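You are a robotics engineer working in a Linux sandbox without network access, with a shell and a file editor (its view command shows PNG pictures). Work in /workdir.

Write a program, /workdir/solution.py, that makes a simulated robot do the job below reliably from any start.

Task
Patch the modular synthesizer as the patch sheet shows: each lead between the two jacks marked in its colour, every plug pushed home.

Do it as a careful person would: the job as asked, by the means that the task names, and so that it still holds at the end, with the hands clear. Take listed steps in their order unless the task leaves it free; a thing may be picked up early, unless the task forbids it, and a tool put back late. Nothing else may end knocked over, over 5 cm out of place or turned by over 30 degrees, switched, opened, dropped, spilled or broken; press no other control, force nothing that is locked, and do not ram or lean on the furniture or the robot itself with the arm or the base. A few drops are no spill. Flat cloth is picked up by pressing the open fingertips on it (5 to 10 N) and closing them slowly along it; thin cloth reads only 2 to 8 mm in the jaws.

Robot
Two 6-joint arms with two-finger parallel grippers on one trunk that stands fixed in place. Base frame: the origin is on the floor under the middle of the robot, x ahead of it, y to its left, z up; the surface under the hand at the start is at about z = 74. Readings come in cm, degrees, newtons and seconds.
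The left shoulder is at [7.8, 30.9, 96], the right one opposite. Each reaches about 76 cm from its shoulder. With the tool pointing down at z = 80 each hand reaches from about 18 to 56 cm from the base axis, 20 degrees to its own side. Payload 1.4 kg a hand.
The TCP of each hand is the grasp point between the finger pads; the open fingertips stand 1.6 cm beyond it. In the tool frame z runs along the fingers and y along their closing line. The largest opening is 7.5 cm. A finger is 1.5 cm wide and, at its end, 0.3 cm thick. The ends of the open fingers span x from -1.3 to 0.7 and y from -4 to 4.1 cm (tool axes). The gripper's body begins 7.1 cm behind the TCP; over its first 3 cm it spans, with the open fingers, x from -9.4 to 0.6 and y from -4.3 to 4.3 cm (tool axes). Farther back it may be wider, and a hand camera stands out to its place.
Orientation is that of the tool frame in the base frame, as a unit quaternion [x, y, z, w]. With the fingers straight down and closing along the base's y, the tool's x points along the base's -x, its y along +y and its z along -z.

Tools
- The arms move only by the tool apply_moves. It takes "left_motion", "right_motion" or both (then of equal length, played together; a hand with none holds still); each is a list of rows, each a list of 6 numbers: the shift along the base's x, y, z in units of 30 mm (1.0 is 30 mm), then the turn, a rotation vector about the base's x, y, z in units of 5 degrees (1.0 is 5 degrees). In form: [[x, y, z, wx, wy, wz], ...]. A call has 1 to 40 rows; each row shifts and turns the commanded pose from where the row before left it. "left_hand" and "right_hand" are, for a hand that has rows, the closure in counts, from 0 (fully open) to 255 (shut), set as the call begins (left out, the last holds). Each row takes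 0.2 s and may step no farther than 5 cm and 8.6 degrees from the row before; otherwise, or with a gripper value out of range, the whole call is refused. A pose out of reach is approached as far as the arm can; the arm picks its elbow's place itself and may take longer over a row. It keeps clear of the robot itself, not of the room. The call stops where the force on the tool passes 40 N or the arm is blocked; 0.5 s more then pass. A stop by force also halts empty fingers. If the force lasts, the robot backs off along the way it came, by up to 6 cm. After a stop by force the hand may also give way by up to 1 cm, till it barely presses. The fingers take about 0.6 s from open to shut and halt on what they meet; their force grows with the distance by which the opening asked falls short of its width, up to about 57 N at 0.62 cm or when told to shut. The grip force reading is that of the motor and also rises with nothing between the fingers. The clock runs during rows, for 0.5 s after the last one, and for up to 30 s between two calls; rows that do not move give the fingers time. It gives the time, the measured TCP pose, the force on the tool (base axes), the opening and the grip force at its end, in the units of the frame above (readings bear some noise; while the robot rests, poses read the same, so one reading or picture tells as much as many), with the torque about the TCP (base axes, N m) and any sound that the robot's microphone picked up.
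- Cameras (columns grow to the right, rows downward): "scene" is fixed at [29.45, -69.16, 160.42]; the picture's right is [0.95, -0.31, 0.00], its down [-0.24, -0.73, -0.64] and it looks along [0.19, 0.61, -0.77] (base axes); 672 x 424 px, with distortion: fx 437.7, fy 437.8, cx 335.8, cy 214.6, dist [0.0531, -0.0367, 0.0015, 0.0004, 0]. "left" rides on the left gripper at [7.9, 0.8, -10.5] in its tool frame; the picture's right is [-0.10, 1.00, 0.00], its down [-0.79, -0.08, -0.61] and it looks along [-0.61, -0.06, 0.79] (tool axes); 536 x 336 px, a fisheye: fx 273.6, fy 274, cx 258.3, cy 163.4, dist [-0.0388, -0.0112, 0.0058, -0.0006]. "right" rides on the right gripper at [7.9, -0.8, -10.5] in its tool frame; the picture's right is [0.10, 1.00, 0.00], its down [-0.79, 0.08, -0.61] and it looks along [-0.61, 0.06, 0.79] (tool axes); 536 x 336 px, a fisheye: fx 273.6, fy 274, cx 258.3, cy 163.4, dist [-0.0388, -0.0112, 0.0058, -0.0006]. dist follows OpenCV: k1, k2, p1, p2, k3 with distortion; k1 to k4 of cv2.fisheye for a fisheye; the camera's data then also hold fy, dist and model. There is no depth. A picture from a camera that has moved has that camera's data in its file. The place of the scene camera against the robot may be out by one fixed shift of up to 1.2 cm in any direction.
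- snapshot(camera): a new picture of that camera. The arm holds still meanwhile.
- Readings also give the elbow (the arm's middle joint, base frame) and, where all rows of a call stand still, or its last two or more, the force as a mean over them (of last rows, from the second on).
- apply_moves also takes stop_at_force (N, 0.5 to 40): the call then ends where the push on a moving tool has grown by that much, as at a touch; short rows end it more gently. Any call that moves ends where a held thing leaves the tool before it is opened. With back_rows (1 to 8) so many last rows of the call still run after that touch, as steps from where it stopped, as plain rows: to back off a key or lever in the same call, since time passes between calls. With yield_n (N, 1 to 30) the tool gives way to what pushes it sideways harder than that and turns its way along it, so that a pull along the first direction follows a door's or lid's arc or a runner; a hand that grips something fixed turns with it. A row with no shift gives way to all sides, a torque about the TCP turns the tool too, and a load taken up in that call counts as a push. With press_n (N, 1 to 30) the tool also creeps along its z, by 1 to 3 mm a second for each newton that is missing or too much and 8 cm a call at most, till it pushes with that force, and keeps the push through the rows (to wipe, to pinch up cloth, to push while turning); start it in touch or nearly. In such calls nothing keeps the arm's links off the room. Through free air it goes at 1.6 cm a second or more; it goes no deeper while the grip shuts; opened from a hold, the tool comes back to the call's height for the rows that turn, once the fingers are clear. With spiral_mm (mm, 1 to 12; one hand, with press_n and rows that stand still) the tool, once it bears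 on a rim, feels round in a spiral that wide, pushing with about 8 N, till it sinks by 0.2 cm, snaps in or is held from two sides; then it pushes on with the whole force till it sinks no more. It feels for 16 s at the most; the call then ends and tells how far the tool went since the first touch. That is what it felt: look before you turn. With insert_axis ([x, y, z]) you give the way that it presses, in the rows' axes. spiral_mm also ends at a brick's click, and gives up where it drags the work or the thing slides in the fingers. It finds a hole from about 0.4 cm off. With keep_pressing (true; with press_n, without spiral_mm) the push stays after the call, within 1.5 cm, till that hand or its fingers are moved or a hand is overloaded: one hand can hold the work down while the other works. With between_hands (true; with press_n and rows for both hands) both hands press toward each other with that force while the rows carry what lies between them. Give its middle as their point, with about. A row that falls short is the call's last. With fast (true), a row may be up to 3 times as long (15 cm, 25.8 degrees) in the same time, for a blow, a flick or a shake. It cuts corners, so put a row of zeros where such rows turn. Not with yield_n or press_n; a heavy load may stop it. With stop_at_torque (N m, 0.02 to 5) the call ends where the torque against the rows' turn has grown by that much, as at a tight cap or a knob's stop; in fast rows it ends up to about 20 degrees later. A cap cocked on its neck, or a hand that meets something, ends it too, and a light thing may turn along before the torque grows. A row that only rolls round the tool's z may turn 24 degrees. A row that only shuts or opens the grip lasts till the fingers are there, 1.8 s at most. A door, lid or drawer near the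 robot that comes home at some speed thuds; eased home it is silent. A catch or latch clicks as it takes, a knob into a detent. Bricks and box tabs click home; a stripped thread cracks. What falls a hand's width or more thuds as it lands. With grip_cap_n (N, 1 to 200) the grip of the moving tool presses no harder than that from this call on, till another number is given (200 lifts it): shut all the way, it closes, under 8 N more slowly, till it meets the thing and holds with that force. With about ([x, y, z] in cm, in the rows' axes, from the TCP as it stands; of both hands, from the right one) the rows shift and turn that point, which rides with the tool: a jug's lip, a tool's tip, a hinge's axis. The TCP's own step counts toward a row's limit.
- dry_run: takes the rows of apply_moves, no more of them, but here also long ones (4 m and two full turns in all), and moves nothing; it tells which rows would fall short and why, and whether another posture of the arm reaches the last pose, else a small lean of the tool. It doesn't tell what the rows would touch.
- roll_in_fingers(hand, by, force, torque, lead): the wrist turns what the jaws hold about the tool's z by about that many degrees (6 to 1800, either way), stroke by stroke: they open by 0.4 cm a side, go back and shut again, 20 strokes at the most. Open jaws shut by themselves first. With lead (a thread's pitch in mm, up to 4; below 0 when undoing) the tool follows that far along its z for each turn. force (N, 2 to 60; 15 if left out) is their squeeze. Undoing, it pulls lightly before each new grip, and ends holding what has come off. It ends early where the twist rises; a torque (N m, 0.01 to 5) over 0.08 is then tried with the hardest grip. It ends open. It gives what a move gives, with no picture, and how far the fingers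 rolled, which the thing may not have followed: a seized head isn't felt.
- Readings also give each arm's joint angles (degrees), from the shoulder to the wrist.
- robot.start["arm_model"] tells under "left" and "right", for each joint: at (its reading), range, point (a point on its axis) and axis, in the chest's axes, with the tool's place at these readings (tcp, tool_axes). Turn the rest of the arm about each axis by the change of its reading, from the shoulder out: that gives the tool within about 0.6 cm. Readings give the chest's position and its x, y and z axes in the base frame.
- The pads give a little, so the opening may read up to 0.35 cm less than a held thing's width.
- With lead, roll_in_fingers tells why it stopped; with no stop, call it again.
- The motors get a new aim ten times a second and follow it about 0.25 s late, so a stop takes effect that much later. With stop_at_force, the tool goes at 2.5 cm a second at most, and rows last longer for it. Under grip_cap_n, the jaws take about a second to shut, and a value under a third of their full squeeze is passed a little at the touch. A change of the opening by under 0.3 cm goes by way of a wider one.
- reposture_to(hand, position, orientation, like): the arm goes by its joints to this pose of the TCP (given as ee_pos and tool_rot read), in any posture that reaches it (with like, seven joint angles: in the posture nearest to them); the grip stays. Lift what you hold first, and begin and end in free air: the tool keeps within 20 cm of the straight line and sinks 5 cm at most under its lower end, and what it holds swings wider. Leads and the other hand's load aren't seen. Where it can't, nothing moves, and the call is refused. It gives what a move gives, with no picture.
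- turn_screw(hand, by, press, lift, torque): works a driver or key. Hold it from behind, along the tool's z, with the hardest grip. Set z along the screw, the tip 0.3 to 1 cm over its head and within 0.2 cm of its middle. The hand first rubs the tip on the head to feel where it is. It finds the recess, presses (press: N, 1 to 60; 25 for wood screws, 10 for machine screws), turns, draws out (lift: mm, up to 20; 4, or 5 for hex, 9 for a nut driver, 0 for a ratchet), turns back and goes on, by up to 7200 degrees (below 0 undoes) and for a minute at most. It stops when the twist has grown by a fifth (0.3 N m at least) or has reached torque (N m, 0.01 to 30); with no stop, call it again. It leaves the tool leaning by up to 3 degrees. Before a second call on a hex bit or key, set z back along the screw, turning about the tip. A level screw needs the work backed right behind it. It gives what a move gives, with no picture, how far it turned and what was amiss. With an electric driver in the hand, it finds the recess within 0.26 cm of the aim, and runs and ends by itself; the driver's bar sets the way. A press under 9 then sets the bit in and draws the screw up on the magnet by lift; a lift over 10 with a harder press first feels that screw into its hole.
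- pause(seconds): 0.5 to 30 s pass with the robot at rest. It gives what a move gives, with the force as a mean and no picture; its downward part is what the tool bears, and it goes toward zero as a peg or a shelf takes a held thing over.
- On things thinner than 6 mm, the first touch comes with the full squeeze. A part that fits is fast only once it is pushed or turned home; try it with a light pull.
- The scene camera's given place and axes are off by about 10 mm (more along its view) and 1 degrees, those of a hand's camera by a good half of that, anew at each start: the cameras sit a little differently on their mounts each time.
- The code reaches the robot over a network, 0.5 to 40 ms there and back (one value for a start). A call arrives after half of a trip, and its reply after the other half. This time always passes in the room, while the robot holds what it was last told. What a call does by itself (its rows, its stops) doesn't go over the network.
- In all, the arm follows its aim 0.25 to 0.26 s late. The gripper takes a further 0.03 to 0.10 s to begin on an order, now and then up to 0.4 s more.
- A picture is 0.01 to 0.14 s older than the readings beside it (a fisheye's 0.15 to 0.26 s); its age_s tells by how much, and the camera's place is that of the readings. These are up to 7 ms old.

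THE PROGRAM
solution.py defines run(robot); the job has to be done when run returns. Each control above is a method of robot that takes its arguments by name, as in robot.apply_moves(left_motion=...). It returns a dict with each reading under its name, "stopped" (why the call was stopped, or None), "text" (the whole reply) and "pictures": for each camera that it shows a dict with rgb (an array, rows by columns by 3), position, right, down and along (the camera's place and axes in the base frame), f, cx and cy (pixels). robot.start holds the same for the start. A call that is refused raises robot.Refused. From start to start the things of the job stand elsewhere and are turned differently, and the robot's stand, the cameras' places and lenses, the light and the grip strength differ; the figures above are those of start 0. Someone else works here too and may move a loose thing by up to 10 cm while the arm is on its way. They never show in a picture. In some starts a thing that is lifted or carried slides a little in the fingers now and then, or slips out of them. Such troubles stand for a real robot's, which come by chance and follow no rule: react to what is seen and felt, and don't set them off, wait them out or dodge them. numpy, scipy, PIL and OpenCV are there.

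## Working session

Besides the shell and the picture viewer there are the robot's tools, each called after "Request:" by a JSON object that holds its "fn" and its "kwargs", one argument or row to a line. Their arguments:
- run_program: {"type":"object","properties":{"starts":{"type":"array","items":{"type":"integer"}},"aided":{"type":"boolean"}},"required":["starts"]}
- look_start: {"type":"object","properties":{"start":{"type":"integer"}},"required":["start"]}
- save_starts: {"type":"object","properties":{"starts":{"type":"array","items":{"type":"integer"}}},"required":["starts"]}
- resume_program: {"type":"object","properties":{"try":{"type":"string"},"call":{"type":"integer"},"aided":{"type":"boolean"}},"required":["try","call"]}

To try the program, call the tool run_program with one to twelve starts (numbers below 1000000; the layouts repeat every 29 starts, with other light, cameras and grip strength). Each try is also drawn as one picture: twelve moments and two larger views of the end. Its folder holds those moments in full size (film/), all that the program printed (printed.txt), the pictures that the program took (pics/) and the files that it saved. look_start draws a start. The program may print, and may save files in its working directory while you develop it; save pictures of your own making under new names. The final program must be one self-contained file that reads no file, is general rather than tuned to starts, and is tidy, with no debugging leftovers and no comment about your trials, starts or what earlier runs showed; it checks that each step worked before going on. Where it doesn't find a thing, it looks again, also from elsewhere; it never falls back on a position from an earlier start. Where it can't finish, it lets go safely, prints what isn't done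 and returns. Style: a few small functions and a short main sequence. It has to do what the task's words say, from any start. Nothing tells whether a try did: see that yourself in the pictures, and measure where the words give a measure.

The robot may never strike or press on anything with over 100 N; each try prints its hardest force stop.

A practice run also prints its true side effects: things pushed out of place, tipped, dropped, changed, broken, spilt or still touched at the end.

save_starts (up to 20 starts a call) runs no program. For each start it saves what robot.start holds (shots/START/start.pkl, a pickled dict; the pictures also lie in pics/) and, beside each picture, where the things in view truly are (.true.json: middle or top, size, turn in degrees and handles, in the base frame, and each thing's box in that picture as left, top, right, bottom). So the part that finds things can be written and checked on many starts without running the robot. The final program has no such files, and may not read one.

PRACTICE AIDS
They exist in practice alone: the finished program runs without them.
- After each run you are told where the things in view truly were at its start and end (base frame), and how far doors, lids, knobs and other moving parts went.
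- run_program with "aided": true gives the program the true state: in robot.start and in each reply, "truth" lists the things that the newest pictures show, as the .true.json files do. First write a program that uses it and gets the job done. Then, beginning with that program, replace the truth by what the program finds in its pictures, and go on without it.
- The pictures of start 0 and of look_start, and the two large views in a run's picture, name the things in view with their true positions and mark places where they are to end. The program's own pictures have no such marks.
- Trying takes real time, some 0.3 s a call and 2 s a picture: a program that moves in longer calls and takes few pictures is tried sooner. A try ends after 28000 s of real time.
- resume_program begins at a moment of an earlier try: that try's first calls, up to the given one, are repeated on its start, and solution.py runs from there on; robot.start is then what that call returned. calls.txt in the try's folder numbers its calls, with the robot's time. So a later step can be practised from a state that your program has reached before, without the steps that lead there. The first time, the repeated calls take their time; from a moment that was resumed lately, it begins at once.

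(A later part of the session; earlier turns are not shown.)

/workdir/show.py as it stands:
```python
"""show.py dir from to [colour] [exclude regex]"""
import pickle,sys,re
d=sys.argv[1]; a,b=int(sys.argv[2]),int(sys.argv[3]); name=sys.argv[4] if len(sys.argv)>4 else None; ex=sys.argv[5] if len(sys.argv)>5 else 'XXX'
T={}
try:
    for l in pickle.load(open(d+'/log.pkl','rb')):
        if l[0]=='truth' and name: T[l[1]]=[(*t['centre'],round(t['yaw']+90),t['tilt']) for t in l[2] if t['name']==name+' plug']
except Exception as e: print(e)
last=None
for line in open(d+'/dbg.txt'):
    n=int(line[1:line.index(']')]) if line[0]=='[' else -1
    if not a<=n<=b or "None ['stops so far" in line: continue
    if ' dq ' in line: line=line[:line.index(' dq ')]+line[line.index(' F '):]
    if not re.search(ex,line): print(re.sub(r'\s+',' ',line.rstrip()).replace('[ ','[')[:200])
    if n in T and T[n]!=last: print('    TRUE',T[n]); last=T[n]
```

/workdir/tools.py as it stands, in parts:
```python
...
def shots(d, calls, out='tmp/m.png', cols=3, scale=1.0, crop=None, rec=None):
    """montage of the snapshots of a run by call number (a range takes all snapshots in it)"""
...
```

View /workdir/tmp/m.png

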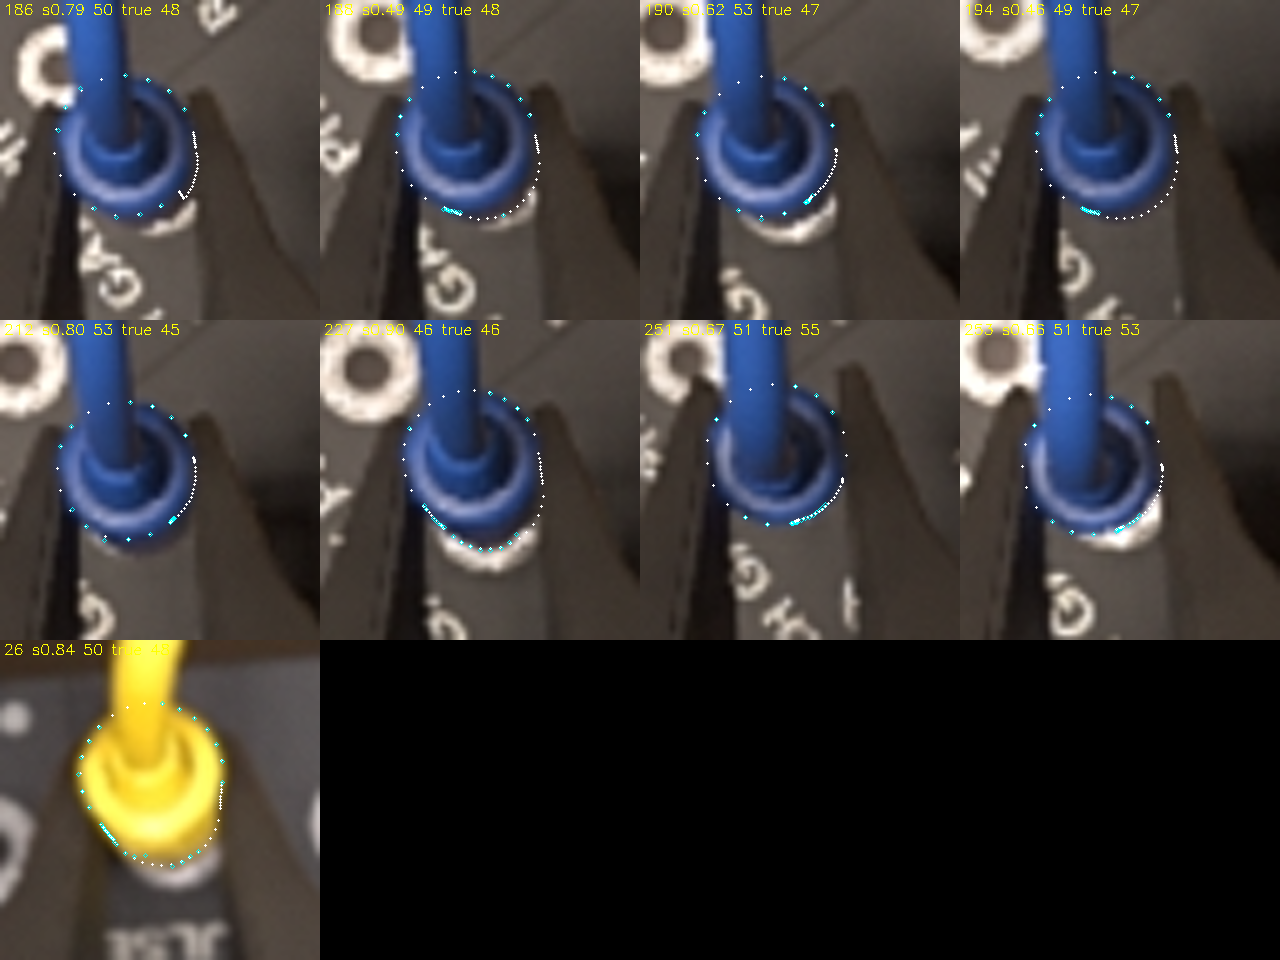

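```bash
cd /workdir && python3 show.py runs/023_start36 432 458 green 'errors|marks|spot|stir' | cut -c1-150; python3 - <<'E'
from tools import *
shots('runs/023_start36',list(range(433,446)),'tmp/m.png',3,.9)
E
python3 show.py runs/023_start68 434 500 orange 'errors|marks|spot|stir [2-4]|move' | cut -c1-150
```

```text
[432] move left 10 [43.53 52.8 99.08] err [-0.33 0.44 0.08] [0.12 -0.02 0.58] F [-10.5 -5.7 -5.6] w 7.43
    TRUE [(47.2, 51.9, 75.6, 65, 90), (51.5, 22.1, 83.4, 25, 36)]
[433] lookout green left 1
[433] plan [-3.3 28.87 75.6 ] 63.63 [(280, 'left', 12, -25, 0)]
[434] move left 17 [43.3 43.7 85.29] err [-0.39 -0.04 -0.31] [-0.38 0.74 -0.26] F [1.3 0.4 2.9] w 3.20
[435] plug 0.52 [46.61 49.09 75.85] [0.03 1.24 -0. ] 66.25
[435] TROUBLE the green plug is not where it was
[437] move left 8 [40.03 43.57 95.48] err [0.08 -0.14 0.48] [-0.02 -0.98 0.08] F [-0.4 -0.9 -3.6] w 2.38
[439] move left 13 [43.86 52.38 98.95] err [0.01 0.01 -0.05] [-0.12 -0.39 0.3 ] F [-10.4 -7.3 -6.4] w 7.49
[440] lookout green left 2
[440] plan [-3.19 28.73 75.59] 64.21 [(279, 'left', 12, -25, 0)]
[441] move left 17 [43.59 43.42 85.24] err [-0.24 -0.15 -0.35] [-0.57 0.55 -0.17] F [0.7 0.3 3.2] w 3.25
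[442] plug 0.58 [46.59 48.9 75.64] [0. 0.33 -0. ] 66.46
[443] move left 5 [45.83 46.85 80.97] err [0.04 -0.22 -0.17] [-0.55 0.26 -0.36] F [0.8 -1.2 2.9] w 3.25
[444] plug 0.79 [46.07 48.8 75.94] [-0.01 1.7 0. ] 66.19
[445] move left 8 [45.8 48.34 76.75] err [-0.14 -0.14 0.02] [-0.23 0.05 -0.19] F [0.3 -0.1 4.1] w 3.25
[446] move left 2 [46.16 48.45 76.71] err [0.23 -0.03 0.28] [0.15 -0.2 -0.18] F [-5.9 -1.7 5.3] w 1.87
    TRUE [(47.2, 52.3, 75.6, 71, 89), (51.5, 22.1, 83.4, 25, 36)]
[447] TROUBLE the fingers missed the green plug
    TRUE [(47.2, 53.6, 76.2, 79, 103), (51.5, 22.1, 83.4, 25, 36)]
[449] move left 12 [44.02 48.31 95.33] err [0.26 0.03 0.33] [0.15 -0.81 -0.33] F [-0.7 -0.5 -4.7] w 2.43
    TRUE [(47.5, 53.5, 75.6, 69, 90), (51.5, 22.1, 83.4, 25, 36)]
[451] move left 16 [43.87 52.3 99.1 ] err [0.02 -0.07 0.1 ] [0.07 -0.11 0.14] F [-9.5 -7.5 -5.2] w 7.50
[452] lookout green left 2
[452] plan [-2.96 30.21 75.6 ] 68.35 [(290, 'left', 12, -25, 0)]
[453] move left 18 [44.34 44.72 85.4 ] err [-0.19 -0.14 -0.2 ] [-0.1 0.37 0.1 ] F [0.2 0.6 2.7] w 3.24
[454] plug 0.83 [47.04 50.45 75.86] [0.01 0.68 -0. ] 68.11
[455] move left 5 [46.18 48.4 81.24] err [-0.11 -0.19 -0.12] [-0.35 0.1 -0.21] F [1.4 -1. 2.7] w 3.24
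[456] plug 0.90 [46.6 50.45 76. ] [0.01 0.21 -0. ] 68.72
[457] move left 8 [46.44 50.17 76.97] err [-0.03 0.05 0.18] [-0.04 0.21 -0.04] F [-0.1 -0.2 4.4] w 3.25
[458] move left 2 [46.61 50.25 76.77] err [0.14 0.13 0.28] [0.22 -0.51 0.08] F [0.8 0.4 3.7] w 1.81
    TRUE []
[438] held 0.76 True 1.26 [0.3 0.03 0.95] [53.36 0.05] tip [-4.58 -0.29 -0.07]
[438] try 0
[440] held 0.78 True 1.26 [0.1 -0.01 0.95] [49.91 0.77] tip [-0.56 0.26 0.45]
[440] trim [0.26 0.45] [-0.97 0.6 ]
[441] trim [-0.18 -0.27] [0.81 -0.61]
[442] trim [-0.05 -0.07] [-0.84 -0.61]
[443] trim [0.01 -0.13] [-1.05 -0.61]
[444] trim [0.06 0.01] [-1.14 0.45]
[446] held 0.75 True 1.26 [0.16 0. 0.94] [50.4 0.24] tip [0.02 0.14 0.35]
[453] stir 5.00 [-0.1 0.69 -0.14]
[454] stir 5.50 [-0.09 0.73 -0.22]
[455] held 0.72 True 1.26 [0.3 0.02 0.95] [49.26 -0.24] tip [-0.1 0.51 -0.1 ]
[457] held 0.82 True 1.26 [0.24 0.02 0.96] [52.18 0.02] tip [-3.5 1.89 -1.27]
[457] try 0
[459] held 0.82 True 1.26 [0.28 0.02 0.95] [52.72 0.01] tip [-1.17 0.26 -0.07]
[459] trim [0.26 -0.07] [-0.61 0.67]
[460] trim [0.13 0.2 ] [-0.11 0.68]
[461] trim [0.11 0.16] [0.96 0.68]
[462] trim [-0. 0.12] [1.24 0.48]
[463] trim [-0.13 -0.13] [0.62 -0.7 ]
[466] held 0.69 True 1.26 [0.28 0.02 0.95] [48.66 0.07] tip [-0.08 0.12 0.83]
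[473] stir 5.00 [-0.12 1.24 -0.39]
[474] stir 5.50 [-0.16 1.55 -1.1 ]
[475] held 0.82 True 1.26 [0.26 0.02 0.97] [52.81 0.03] tip [-0.15 1.28 -1.42]
[477] held 0.76 True 1.26 [0.24 0.02 0.97] [52.09 0. ] tip [-3.23 1.67 -1.35]
[477] try 0
[479] held 0.69 True 1.26 [0.42 0.03 0.93] [48.32 0.08] tip [-1.24 0.33 0.44]
[479] trim [0.33 0.44] [-1.47 0.53]
[480] trim [-0. 0.13] [0.87 0.33]
[481] trim [-0.09 0.07] [0.87 -0.72]
[482] trim [-0.03 0.01] [0.87 -1.04]
[484] held 0.83 True 1.26 [0.36 0.03 0.96] [53.32 0.06] tip [-0.23 0.14 -0.16]
[491] stir 5.00 [-0.22 0.3 -0.86]
[492] stir 5.50 [0.59 0.2 -0.71]
[493] held 0.83 True 1.26 [0.35 0.02 0.95] [48.01 -0.11] tip [0.85 -0.02 -0.07]
[496] regrip [0.08 -0.12 -0.14 0.01 0.22 0.13]
[498] push 12 False [1.05 -0.35 -0.03 0.04 -0.27 -0.48] [-13.6 -1.1 8.5] 1.33
[499] push 16 False [1.89 -0.32 0.06 -0.1 0.16 -0.86] [-13.3 -1.3 10.6] 1.33
[500] push 20 True [2.38 -0.36 -0.01 -0. 0.16 -0.9 ] [-15.2 -2.6 16.9] 1.33
```

View /workdir/tmp/m.png

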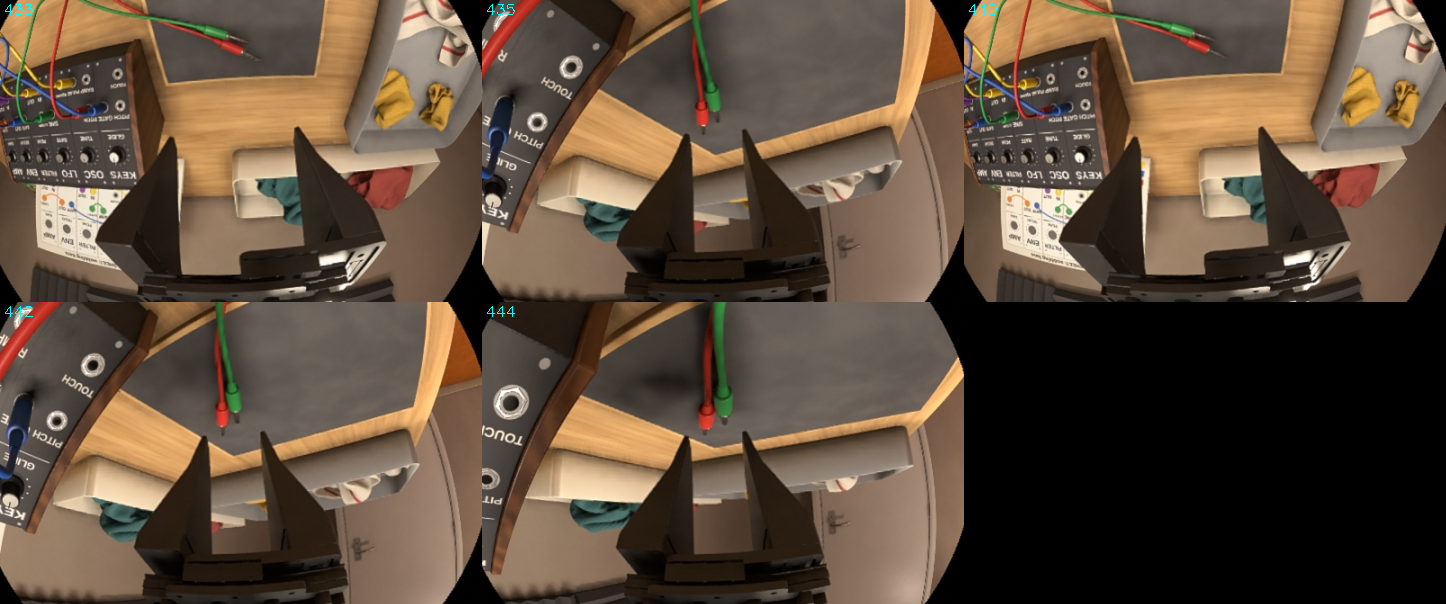

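```bash
cd /workdir; wc -l src/*.py; cat src/1_geometry.py
```

```text
  140 src/1_geometry.py
  205 src/2_vision.py
  102 src/3_plugs.py
  159 src/4_arm.py
  131 src/5_bench.py
  168 src/6_fetch.py
  242 src/7_job.py
   54 src/dbg.py
 1201 total
"""Patch a modular synthesizer as its patch sheet shows. Lengths are in cm, angles in degrees.

Poses are 4 x 4 frames. A board (the panel or the sheet) has x along its rows of jacks, y up its
slope and z out of its face. A plug has its origin in the middle of the barrel's rear face, x toward
the tip and z toward the hand.
"""
from contextlib import suppress
from itertools import product

import cv2
import numpy as np
from numpy.linalg import inv, norm
from scipy.ndimage import map_coordinates
from scipy.spatial.transform import Rotation

# The instrument
JACKS = np.array([((column - 5.5) * 2.9, y, 0) for y, columns in
                  ((0, (0, 2, 3, 4, 6, 7, 10, 11)), (4.6, (0, 1, 2, 5, 6, 8, 9, 11))) for column in columns])
KNOBS = np.array([((module - 2.5) * 5.8, 11.9, 0) for module in range(6)])
SCREWS = np.array([(x + side, y, 0) for x in KNOBS[:, 0] for side in (-2, 2) for y in (-2, 16.8)])
PANEL_SLOPE, PANEL_HEIGHT, CASE_HALF_WIDTH = 35, 80.0, 18.8
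SHEET_SLOPE, SHEET_HEIGHT, SHEET_SCALE = 60, 83.5, np.array([1.12, 0.97, 1])
TABLE, MAT, MAT_EDGE = 74.0, 74.9, 21

# The leads: a plug's radius, how far its boot, coloured barrel and tip reach along it, how deep the tip goes in,
# and how far a loop stands out from its jacks
RADIUS, BOOT, BARREL, TIP, HOME, LOOP = 0.7, -1.2, 3.05, 6.6, 3.1, 24
HUES = {"red": (3, 11), "orange": (24, 10), "yellow": (52, 15),
        "green": (122, 32), "blue": (221, 22), "purple": (288, 28)}

# The arms: which readings are real joints, by how much friction makes each trail its aim, and N m per radian
JOINTS = [0, 1, 3, 4, 5, 6]
DRAG = np.array([0.3, 1.15, 0.85, 0.65, 0.55, 0.6])
STIFFNESS = np.array([80, 80, 80, 15, 12, 10])

# The plate that the arms stand on
PLATE_EDGE, PLATE_TOP = 16, 86


class Trouble(Exception):
    """A step did not work."""


class Stopped(Trouble):
    """An arm did not get to the end of its move."""


class Lost(Trouble):
    """A plug is nowhere to be seen."""


# ---------------------------------------------------------------- frames

def frame(rotation, origin=(0, 0, 0)):
    pose = np.eye(4)
    pose[:3, :3], pose[:3, 3] = rotation, origin
    return pose


def shift(x, y, z):
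    return frame(np.eye(3), (x, y, z))


def turn(x, y, z):
    """The frame turned by a rotation vector."""
    return frame(cv2.Rodrigues(np.radians([x, y, z]))[0])


def rotation_vector(pose):
    return Rotation.from_matrix(pose[:3, :3]).as_rotvec(degrees=True)


def apply(pose, points):
    return np.asarray(points, float) @ pose[:3, :3].T + pose[:3, 3]


def tool_at(point, pitch, yaw=0):
    """The tool at a point, its fingers leaning forward from straight down by the pitch."""
    return shift(*point) @ turn(0, 0, yaw) @ turn(0, 180 - pitch, 0)


def board_at(point, slope, yaw):
    return shift(*point) @ turn(0, 0, yaw - 90) @ turn(slope, 0, 0)


def at_height(pose, z):
    return shift(0, 0, z - pose[2, 3]) @ pose


def distance(pose, other):
    return norm((pose - other)[:3, 3])


def heading(direction):
    return np.degrees(np.arctan2(direction[1], direction[0]))


def ramp(value, start, end):
    return np.clip((value - start) / (end - start), 0, 1)


def nudge(change):
    """The frame for three shifts and three turns."""
    return shift(*change[:3]) @ turn(*change[3:])


def difference(pose, expected):
    """The three shifts and three turns that lead from an expected pose to a pose."""
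    between = inv(expected) @ pose
    return np.r_[between[:3, 3], rotation_vector(between)]


def straight(start, end, count):
    """Poses in even steps from one pose to another."""
    return [start @ nudge(step / count * difference(end, start)) for step in range(1, count + 1)]


def spread(*deviations):
    """The covariance of quantities with these standard deviations."""
    return np.diag(np.square(deviations))


def linearise(function, at):
    value = function(at)
    return value, np.transpose([(function(at + step) - value) * 1000 for step in np.eye(len(at)) / 1000])


def adjust(pose, misfit, expected, doubt):
    """Make a pose's misfit least, heedless of outliers, given where it is expected and with what covariance.

    Gives the pose and its covariance.
    """
    for _ in range(5):
        miss, slope = linearise(lambda change: misfit(pose @ nudge(change)), np.zeros(6))
        weighted = slope.T / (1 + miss ** 2)
        covariance = inv(weighted @ slope + inv(doubt))
        pose = pose @ nudge(-covariance @ (weighted @ miss + inv(doubt) @ difference(pose, expected)))
    return pose, covariance
```

```bash
cd /workdir; cat src/2_vision.py
```

```text
# ---------------------------------------------------------------- pictures

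class View:
    """A picture from a hand's fisheye camera, with the camera's pose."""

    def __init__(self, picture, pose):
        self.rgb = np.asarray(picture["rgb"], np.float32)
        self.pose = pose
        self.focal = np.array([picture["f"], picture["fy"]])
        self.centre = np.array([picture["cx"], picture["cy"]])
        self.lens = np.r_[np.asarray(picture["dist"])[::-1], 1]

    @property
    def eye(self):
        return self.pose[:3, 3]

    def project(self, points):
        local = (points - self.eye) @ self.pose[:3, :3]
        off = np.hypot(local[..., 0], local[..., 1]) + 1e-9
        angle = np.arctan2(off, local[..., 2])
        scale = angle * np.polyval(self.lens, angle ** 2) / off
        return local[..., :2] * scale[..., None] * self.focal + self.centre

    def rays(self, pixels):
        flat = (np.asarray(pixels, float) - self.centre) / self.focal
        angle = off = norm(flat, axis=-1, keepdims=True) + 1e-9
        for _ in range(8):
            angle = off / np.polyval(self.lens, angle ** 2)
        return np.concatenate([flat / off * np.sin(angle), np.cos(angle)], -1) @ self.pose[:3, :3].T

    def gaps(self, points, edges, normals):
        """By how many pixels points lie outside their edges."""
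        return ((self.project(points) - edges) * normals).sum(1)

    def rectify(self, board, step, margin=0):
        """The picture redrawn on the plane of a board."""
        pixels = self.project(apply(board, board_grid(step, margin))).astype(np.float32)
        return cv2.remap(self.rgb, pixels, None, cv2.INTER_CUBIC)

    def tint(self, colour, slack=0):
        """How surely (0 to 1) each pixel has a lead's hue, give or take the slack. Wood is as warm as some, but paler."""
        hue, saturation, value = cv2.split(cv2.cvtColor(self.rgb, cv2.COLOR_RGB2HSV))
        middle, width = HUES[colour]
        off = np.abs((hue - middle + 180) % 360 - 180) - slack
        least = np.interp(hue, [0, 12, 27, 60, 80, 330, 360], [0.5, 0.55, 0.68, 0.4, 0.27, 0.27, 0.5])
        return (ramp(off, width + 2, width - 2) * ramp(saturation, least - 0.04, least + 0.04)
                * ramp(saturation * value, 12, 24)).astype(np.float32)


def sample(image, pixels):
    if image.ndim == 3:
        return np.stack([sample(channel, pixels) for channel in cv2.split(image)], -1)
    return map_coordinates(image, [pixels[..., 1], pixels[..., 0]], order=1)


def peak_offset(before, at, after):
    return np.clip(0.5 * (before - after) / np.minimum(before - 2 * at + after, -1e-9), -1, 1)


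def find_edges(image, pixels, normals, reach, tint=None):
    """The steepest fall (in a colour picture: change) along each normal, and its size.

    With a tint, an edge counts for more where the tint ends at it.
    """
    steps = np.arange(-reach - 0.75, reach + 0.8, 0.25)
    profile = sample(image, pixels[:, None] + steps[:, None] * normals[:, None])
    fall = profile[:, :-6] - profile[:, 6:]
    fall = cv2.GaussianBlur(norm(fall, axis=-1) if image.ndim == 3 else fall, (0, 1), 2)
    favour = 1
    if tint is not None:
        inner, outer = (sample(tint, pixels[:, None] + (steps[3:-3, None] + side) * normals[:, None]) for side in (-2, 2.5))
        favour = (0.3 + inner) * (1.25 - outer)
    peaks = fall >= cv2.dilate(fall, np.ones((1, 3)))
    best = np.clip((fall * favour * peaks).argmax(1), 1, fall.shape[1] - 2)
    before, at, after = (fall[np.arange(len(best)), best + k] for k in (-1, 0, 1))
    found = steps[best + 3] + 0.25 * peak_offset(before, at, after)
    return pixels + found[:, None] * normals, np.where((at >= before) & (at >= after), at, 0)


def normals_of(tangents):
    return np.c_[tangents[:, 1], -tangents[:, 0]] / (norm(tangents, axis=1, keepdims=True) + 1e-12)


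# ---------------------------------------------------------------- the camera on the hand

def finger_outline():
    """Points on the outline of the open fingers, and the outline's direction at them (tool axes)."""
    z = np.linspace(-3.5, 1.3, 16)
    back = np.c_[np.full(16, 0.7), 3.75 + np.interp(z, [-4, -2, 0, 1.6], [1.97, 1.09, 0.52, 0.29]), z]
    end = np.linspace((0.7, 3.97, 1.6), (0.7, 3.82, 1.6), 5)
    sole = np.linspace((0.45, 3.75, 1.6), (0, 3.75, 1.6), 4)
    z = np.linspace(1.3, -2, 14)
    front = np.c_[np.interp(z, [-2, 0, 1.6], [-3, -1.8, -0.41]), np.full(14, 3.75), z]
    parts = [(part * (1, side, 1), side) for side in (-1, 1) for part in (back, end, sole, front)]
    return (np.vstack([part for part, _ in parts]),
            np.vstack([-side * np.gradient(part, axis=0) for part, side in parts]))


def fit_mount(pictures, nominal):
    """The camera's true pose on the hand, from the open fingers in its pictures; None if unclear."""
    view = View(pictures[0], nominal)
    darkness = 255 - np.max([np.mean(picture["rgb"], axis=2) for picture in pictures], axis=0).astype(np.float32)
    points, along = finger_outline()
    normals = normals_of(view.project(points + 0.01 * along) - view.project(points))
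    shifts = np.mgrid[-1.5:1.6:0.15, -1.5:1.6:0.15, -1.5:1.6:0.15].reshape(3, -1).T
    pixels, soft = view.project(points + shifts[:, None]), cv2.GaussianBlur(darkness, (0, 0), 1)
    contrast = sample(soft, pixels - 1.5 * normals) - sample(soft, pixels + 1.5 * normals)
    hand = shift(*shifts[np.sqrt(np.maximum(contrast, 0)).sum(1).argmax()])
    for reach in (4, 2.5, 2):
        edges, contrast = find_edges(darkness, view.project(apply(hand, points)), normals, reach)
        hand, _ = adjust(hand, lambda pose: 2 * ramp(contrast, 2, 10) * view.gaps(apply(pose, points), edges, normals),
                         np.eye(4), spread(2, 2, 2, 0.3, 0.3, 0.3))
    good = (contrast > 9) & (np.abs(view.gaps(apply(hand, points), edges, normals)) < 0.8)
    dbg("mount", hand[:3, 3], rotation_vector(hand), good.reshape(2, -1).mean(1))  #DBG
    return inv(hand) @ nominal if good.reshape(2, -1).mean(1).min() > 0.7 else None


# ---------------------------------------------------------------- the panel and the sheet

def board_grid(step, margin=0):
    x, y = np.meshgrid(np.arange(-21 - margin, 21.001 + margin, step), np.arange(-4 - margin, 19.001 + margin, step))
    return np.stack([x, y, 0 * x], -1)


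class Board:
    """A flat face known by its marks: groups of (places, half the size of a mark, its discs' radius and brightness)."""

    def __init__(self, slope, height, *groups):
        self.slope, self.height = slope, height
        image = np.zeros(board_grid(0.05).shape[:2], np.float32)
        for places, _, discs in groups:
            for (x, y, _), (radius, brightness) in product(places, discs):
                cv2.circle(image, (round((x + 21) * 320), round((y + 4) * 320)), round(radius * 320), brightness, -1, shift=4)
        self.looks = {step: cv2.GaussianBlur(image, (0, 0), np.hypot(1.8, 6 * step))[::round(step * 20), ::round(step * 20)]
                      for step in (0.05, 0.1)}
        self.marks = np.vstack([np.c_[places[:, :2].round(1), np.full(len(places), half)] for places, half, _ in groups])

    @staticmethod
    def patch(image, mark, step, margin=0):
        x, y, half = mark
        left, top, size = round((x + 21 - half) / step), round((y + 4 - half) / step), round(2 * (half + margin) / step) + 1
        return image[top:top + size, left:left + size]

    def match(self, view, pose, step, reach):
        """For each mark, how well its look matches at each shift within the reach."""
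        image = view.rectify(pose, step, reach).min(2)
        return [cv2.matchTemplate(self.patch(image, mark, step, reach), self.patch(self.looks[step], mark, step),
                                  cv2.TM_CCOEFF_NORMED) for mark in self.marks]

    def fit(self, view, expected, reach):
        """Refine a pose that is off by up to the reach. Gives how many marks fit, the pose and its covariance."""
        votes = sum(cv2.dilate(np.maximum(score - 0.5, 0), np.ones((7, 7))) for score in self.match(view, expected, 0.1, reach))
        y, x = np.unravel_index(cv2.GaussianBlur(votes, (0, 0), 2).argmax(), votes.shape)
        board = expected @ shift(x * 0.1 - reach, y * 0.1 - reach, 0)
        for step, reach, scale in ((0.1, 0.8, 3), (0.1, 0.5, 1), (0.05, 0.25, 0.3)):
            points, seen = [], []
            for (u, v, _), score in zip(self.marks, self.match(view, board, step, reach)):
                y, x = np.unravel_index(score.argmax(), score.shape)
                if score[y, x] > 0.7 and 0 < min(x, y) and max(x, y) < len(score) - 1:
                    points.append((u, v, 0))
                    seen.append((u + (x + peak_offset(*score[y, x - 1:x + 2])) * step - reach,
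                                 v + (y + peak_offset(*score[y - 1:y + 2, x])) * step - reach, 0))
            if len(points) < 8:
                return 0, board, None
            pixels = view.project(apply(board, seen))
            board, doubt = adjust(board, lambda pose: (view.project(apply(pose, points)) - pixels).ravel() / scale,
                                  expected, spread(5, 5, 5, 6, 6, 6))
        return int((norm(view.project(apply(board, points)) - pixels, axis=1) < 0.7).sum()), board, doubt

    def search(self, view):
        """Find the board anywhere on the table by its jacks, and fit it."""
        spots = np.zeros(view.rgb.shape[:2], np.float32)
        for size in (9, 11, 13, 17, 21, 27):
            padded = np.pad(view.rgb.min(2), size // 2, mode="edge")
            pattern = cv2.resize(self.patch(self.looks[0.05], self.marks[0], 0.05), (size, size), interpolation=cv2.INTER_AREA)
            spots = np.maximum(spots, cv2.matchTemplate(padded, pattern, cv2.TM_CCOEFF_NORMED))
        spots = cv2.GaussianBlur(cv2.dilate(ramp(spots, 0.55, 0.8), np.ones((5, 5))), (0, 0), 2)
        places = np.mgrid[20:95:0.8, -50:60:0.8, self.height:self.height + 1].reshape(3, -1).T
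        guesses = []
        for yaw in range(-32, 33, 4):
            offsets = apply(board_at((0, 0, 0), self.slope, yaw), self.marks[:len(JACKS)] * (1, 1, 0))
            score = sample(spots, view.project(places[:, None] + offsets)).sum(1)
            guesses.append((score.max(), board_at(places[score.argmax()], self.slope, yaw)))
        guesses.sort(key=lambda guess: -guess[0])
        return max((self.fit(view, pose, 3) for _, pose in guesses[:4]), key=lambda fit: fit[0])


PANEL = Board(PANEL_SLOPE, PANEL_HEIGHT, (JACKS, 1.1, [(0.85, 1), (0.4, -0.2)]), (SCREWS, 0.5, [(0.22, 1)]))
SHEET = Board(SHEET_SLOPE, SHEET_HEIGHT, (JACKS * SHEET_SCALE, 1.2, [(0.7, -1)]), (KNOBS * SHEET_SCALE, 1.9, [(1.3, -1)]))


def read_sheet(view):
    """The two jacks that the sheet marks in each colour; None unless every jack on it is plain to see."""
    count, sheet, _ = SHEET.search(view)
    ring = np.array([(np.cos(angle), np.sin(angle), 0) for angle in np.arange(0, 6.2, np.pi / 6)])
    around, inside = (sample(view.rgb, view.project(apply(sheet, (JACKS * SHEET_SCALE)[:, None] + radius * ring))) for radius in (1.4, 0.35))
    paper = np.percentile(around, 75, axis=(0, 1)) + 1
    hue, saturation, value = cv2.cvtColor(np.float32([inside.mean(1) / paper]), cv2.COLOR_RGB2HSV)[0].T
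    dbg("sheet", count, sheet[:3, 3], paper, hue.round(), saturation * value, np.median(around / paper, axis=(1, 2)))  #DBG
    if count < 12 or np.median(around / paper, axis=(1, 2)).min() < 0.6:
        return None
    marked = {}
    for jack in np.flatnonzero(saturation * value > 0.2):
        marked.setdefault(min(HUES, key=lambda colour: abs((hue[jack] - HUES[colour][0] + 180) % 360 - 180)), []).append(jack)
    return marked if marked and all(len(jacks) == 2 for jacks in marked.values()) else None
```

```bash
cd /workdir; cat src/3_plugs.py
```

```text
# ---------------------------------------------------------------- the plugs

def plug_pattern(angle, step):
    """Weights that add up to 1 on a barrel lying at this heading, and to less on any other shape."""
    x, y = np.meshgrid(*[np.arange(-3, 3.001, step)] * 2)
    along, across = apply(turn(0, 0, -angle), np.stack([x, y, 0 * x], -1)).transpose(2, 0, 1)[:2]
    across = np.abs(across)
    parts = ((1.0, (np.abs(along) < 1.4) & (across < 0.55)), (0.3, (np.abs(along + 2.3) < 0.5) & (across < 0.2)),
             (-1.0, (np.abs(along) < 2.4) & (np.abs(across - 1.3) < 0.3)), (-0.6, (np.abs(along - 2.5) < 0.5) & (across < 0.8)))
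    return sum(weight * part / part.sum() for weight, part in parts).astype(np.float32) / 1.3


def spot_plugs(view, colour, panel, step=0.15):
    """The score and rough pose of the plugs of a colour that lie flat in a view, off the synthesizer."""
    x, y = np.meshgrid(np.arange(-30, 22, step) + panel[0, 3], np.arange(-32, 32, step) + view.eye[1])
    places = np.stack([x, y, 0 * x + TABLE + RADIUS], -1)
    places[np.abs(apply(inv(panel), places)[..., 0]) > MAT_EDGE, 2] = MAT + RADIUS
    flat = cv2.remap(view.tint(colour), view.project(places).astype(np.float32), None, cv2.INTER_LINEAR)
    eye, ends = apply(inv(panel), view.eye), apply(inv(panel), places)
    crossing = eye + (ends - eye) * (eye[2] / (eye[2] - ends[..., 2:]))
    hidden = (np.abs(crossing[..., 0]) < CASE_HALF_WIDTH + 0.5) & (crossing[..., 1] > -3)
    angles = np.arange(-180, 180, 10)
    scores = np.array([cv2.filter2D(flat, -1, plug_pattern(angle, step)) for angle in angles])
    best, plugs = scores.max(0) * ~hidden * (np.abs(ends[..., 0]) < 56), []
    while best.max() > 0.6 and len(plugs) < 3:
        row, column = np.unravel_index(best.argmax(), best.shape)
        plug = shift(*places[row, column]) @ turn(0, 0, angles[scores[:, row, column].argmax()]) @ shift(-BARREL / 2, 0, 0)
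        plugs.append((best.max(), plug))
        dbg("spot", colour, best.max(), places[row, column], heading(plug[:, 0]))  #DBG
        cv2.line(best, *(np.int32((apply(plug, (x, 0, 0)) - places[0, 0])[:2] / step).tolist() for x in (-1.5, 4.5)), 0, round(2.4 / step))
    return plugs


def barrel_outline(view, plug):
    """Points of the barrel (plug axes) that make its outline in a view, and the outline's direction."""
    eye = apply(inv(plug), view.eye)
    facing, limb = np.arctan2(eye[2], eye[1]), np.arccos(min(RADIUS / norm(eye[1:]), 1))
    rear = 2 * np.pi - limb if eye[0] < 0 else -limb
    parts = [np.linspace(start, end, count + 2)[1:-1] for start, end, count in (
        ((0, -limb), (BARREL, -limb), 9), ((BARREL, -limb), (BARREL, limb), 13),
        ((BARREL, limb), (0, limb), 9), ((0, limb), (0, rear), 15))]
    parts = [np.c_[x, RADIUS * np.cos(facing + angle), RADIUS * np.sin(facing + angle)] for x, angle in map(np.transpose, parts)]
    return np.vstack(parts), np.vstack([np.gradient(part, axis=0) for part in parts])


def centre_plug(view, tint, plug, reach):
    """Shift a plug across the line of sight, by up to the reach, onto the best patch of its colour."""
    outline = view.project(apply(plug, barrel_outline(view, plug)[0]))
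    middle = apply(plug, (BARREL / 2, 0, 0))
    pixel, size = view.project(middle), view.focal[0] / norm(middle - view.eye)
    half, reach = int(np.abs(outline - pixel).max() + 0.6 * size), int(reach * size) + 1
    inside = cv2.fillConvexPoly(np.zeros((2 * half + 1,) * 2, np.uint8), cv2.convexHull(np.int32(outline - pixel + half + 0.5)), 1)
    gap = cv2.distanceTransform(1 - inside, cv2.DIST_L2, 3)
    around = (gap > 1) & (gap < 0.4 * size)
    patch = cv2.getRectSubPix(tint, (2 * (half + reach) + 1,) * 2, pixel.tolist())
    score = cv2.matchTemplate(patch, np.float32(inside / inside.sum() - around / around.sum()), cv2.TM_CCORR)
    score -= 0.1 * ((np.indices(score.shape) - reach) ** 2).sum(0) / reach ** 2
    found = pixel + np.array(np.unravel_index(score.argmax(), score.shape))[::-1] - reach
    return shift(*view.eye + view.rays(found) * norm(middle - view.eye) - middle) @ plug, score.max()


def behind_fingers(view, points, tool, opening):
    """Which points the fingers hide in a view."""
    rays = points[:, None] + np.linspace(0, 0.5, 40)[:, None] * (view.eye - points[:, None])
    x, y, z = np.moveaxis(apply(inv(tool), rays), -1, 0)
    within = np.abs(np.abs(y) - opening / 2 - 0.3) < 0.3 + 0.15 * ramp(norm(rays - points[:, None], axis=2), 0, 1)
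    return (within & (x < 0.85) & (z < 1.75) & (z < x + 2.2)).any(1)


def fit_plug(view, colour, guesses, doubt, reach, arm=None):
    """Fit a plug's pose to its outline. Gives the share of the outline that fits, the pose and its covariance.

    The first guess is the likeliest. Blur changes the outline's size, so that counts fully only close by, in an arm's fingers.
    """
    image, tint, expected = view.rgb - 0.7 * view.rgb.mean(2, keepdims=True), view.tint(colour, slack=4), guesses[0]
    fits = [centre_plug(view, tint, guess, reach) for guess in guesses]
    plug, score = fits[np.argmax([score - 0.005 * norm(difference(guess, expected)) for (_, score), guess in zip(fits, guesses)])]

    def gaps(pose):
        pixels = view.gaps(apply(pose, points), edges, normals)
        return pixels if arm else pixels - 0.9 * np.average(pixels, weights=weight ** 2 + 1e-6)

    for reach in (4, 3, 2, 1.5):
        points, along = barrel_outline(view, plug)
        pixels = view.project(apply(plug, points))
        normals = normals_of(view.project(apply(plug, points + 0.01 * along)) - pixels)
        normals *= np.sign(((pixels - pixels.mean(0)) * normals).sum())
        edges, contrast = find_edges(image, pixels, normals, reach, tint)
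        boot = view.project(apply(plug, np.linspace((-0.3, 0, 0), (BOOT - 0.5, 0, 0), 12)))
        size = view.focal[0] / norm(plug[:3, 3] - view.eye)
        free = (points[:, 0] > 0) | (norm(pixels[:, None] - boot, axis=2).min(1) > 0.45 * size)
        if arm:
            free &= ~behind_fingers(view, apply(plug, points), arm.pose, arm.width)
        length = ramp(norm(view.project(apply(plug, points + along)) - pixels, axis=1), 0, 2) * free
        weight = ramp(contrast, 2, 8) * np.sqrt(length) * 4 / reach
        plug, covariance = adjust(plug, lambda pose: weight * gaps(pose), expected, doubt)
    good = (contrast > 5) & (np.abs(gaps(plug)) < 1.2)
    view.fit = (view.project(apply(plug, points)), edges, weight, gaps(plug), score)  #DBG
    return length[good].sum() / (length.sum() + 1) * (score > 0.2), plug, covariance
```

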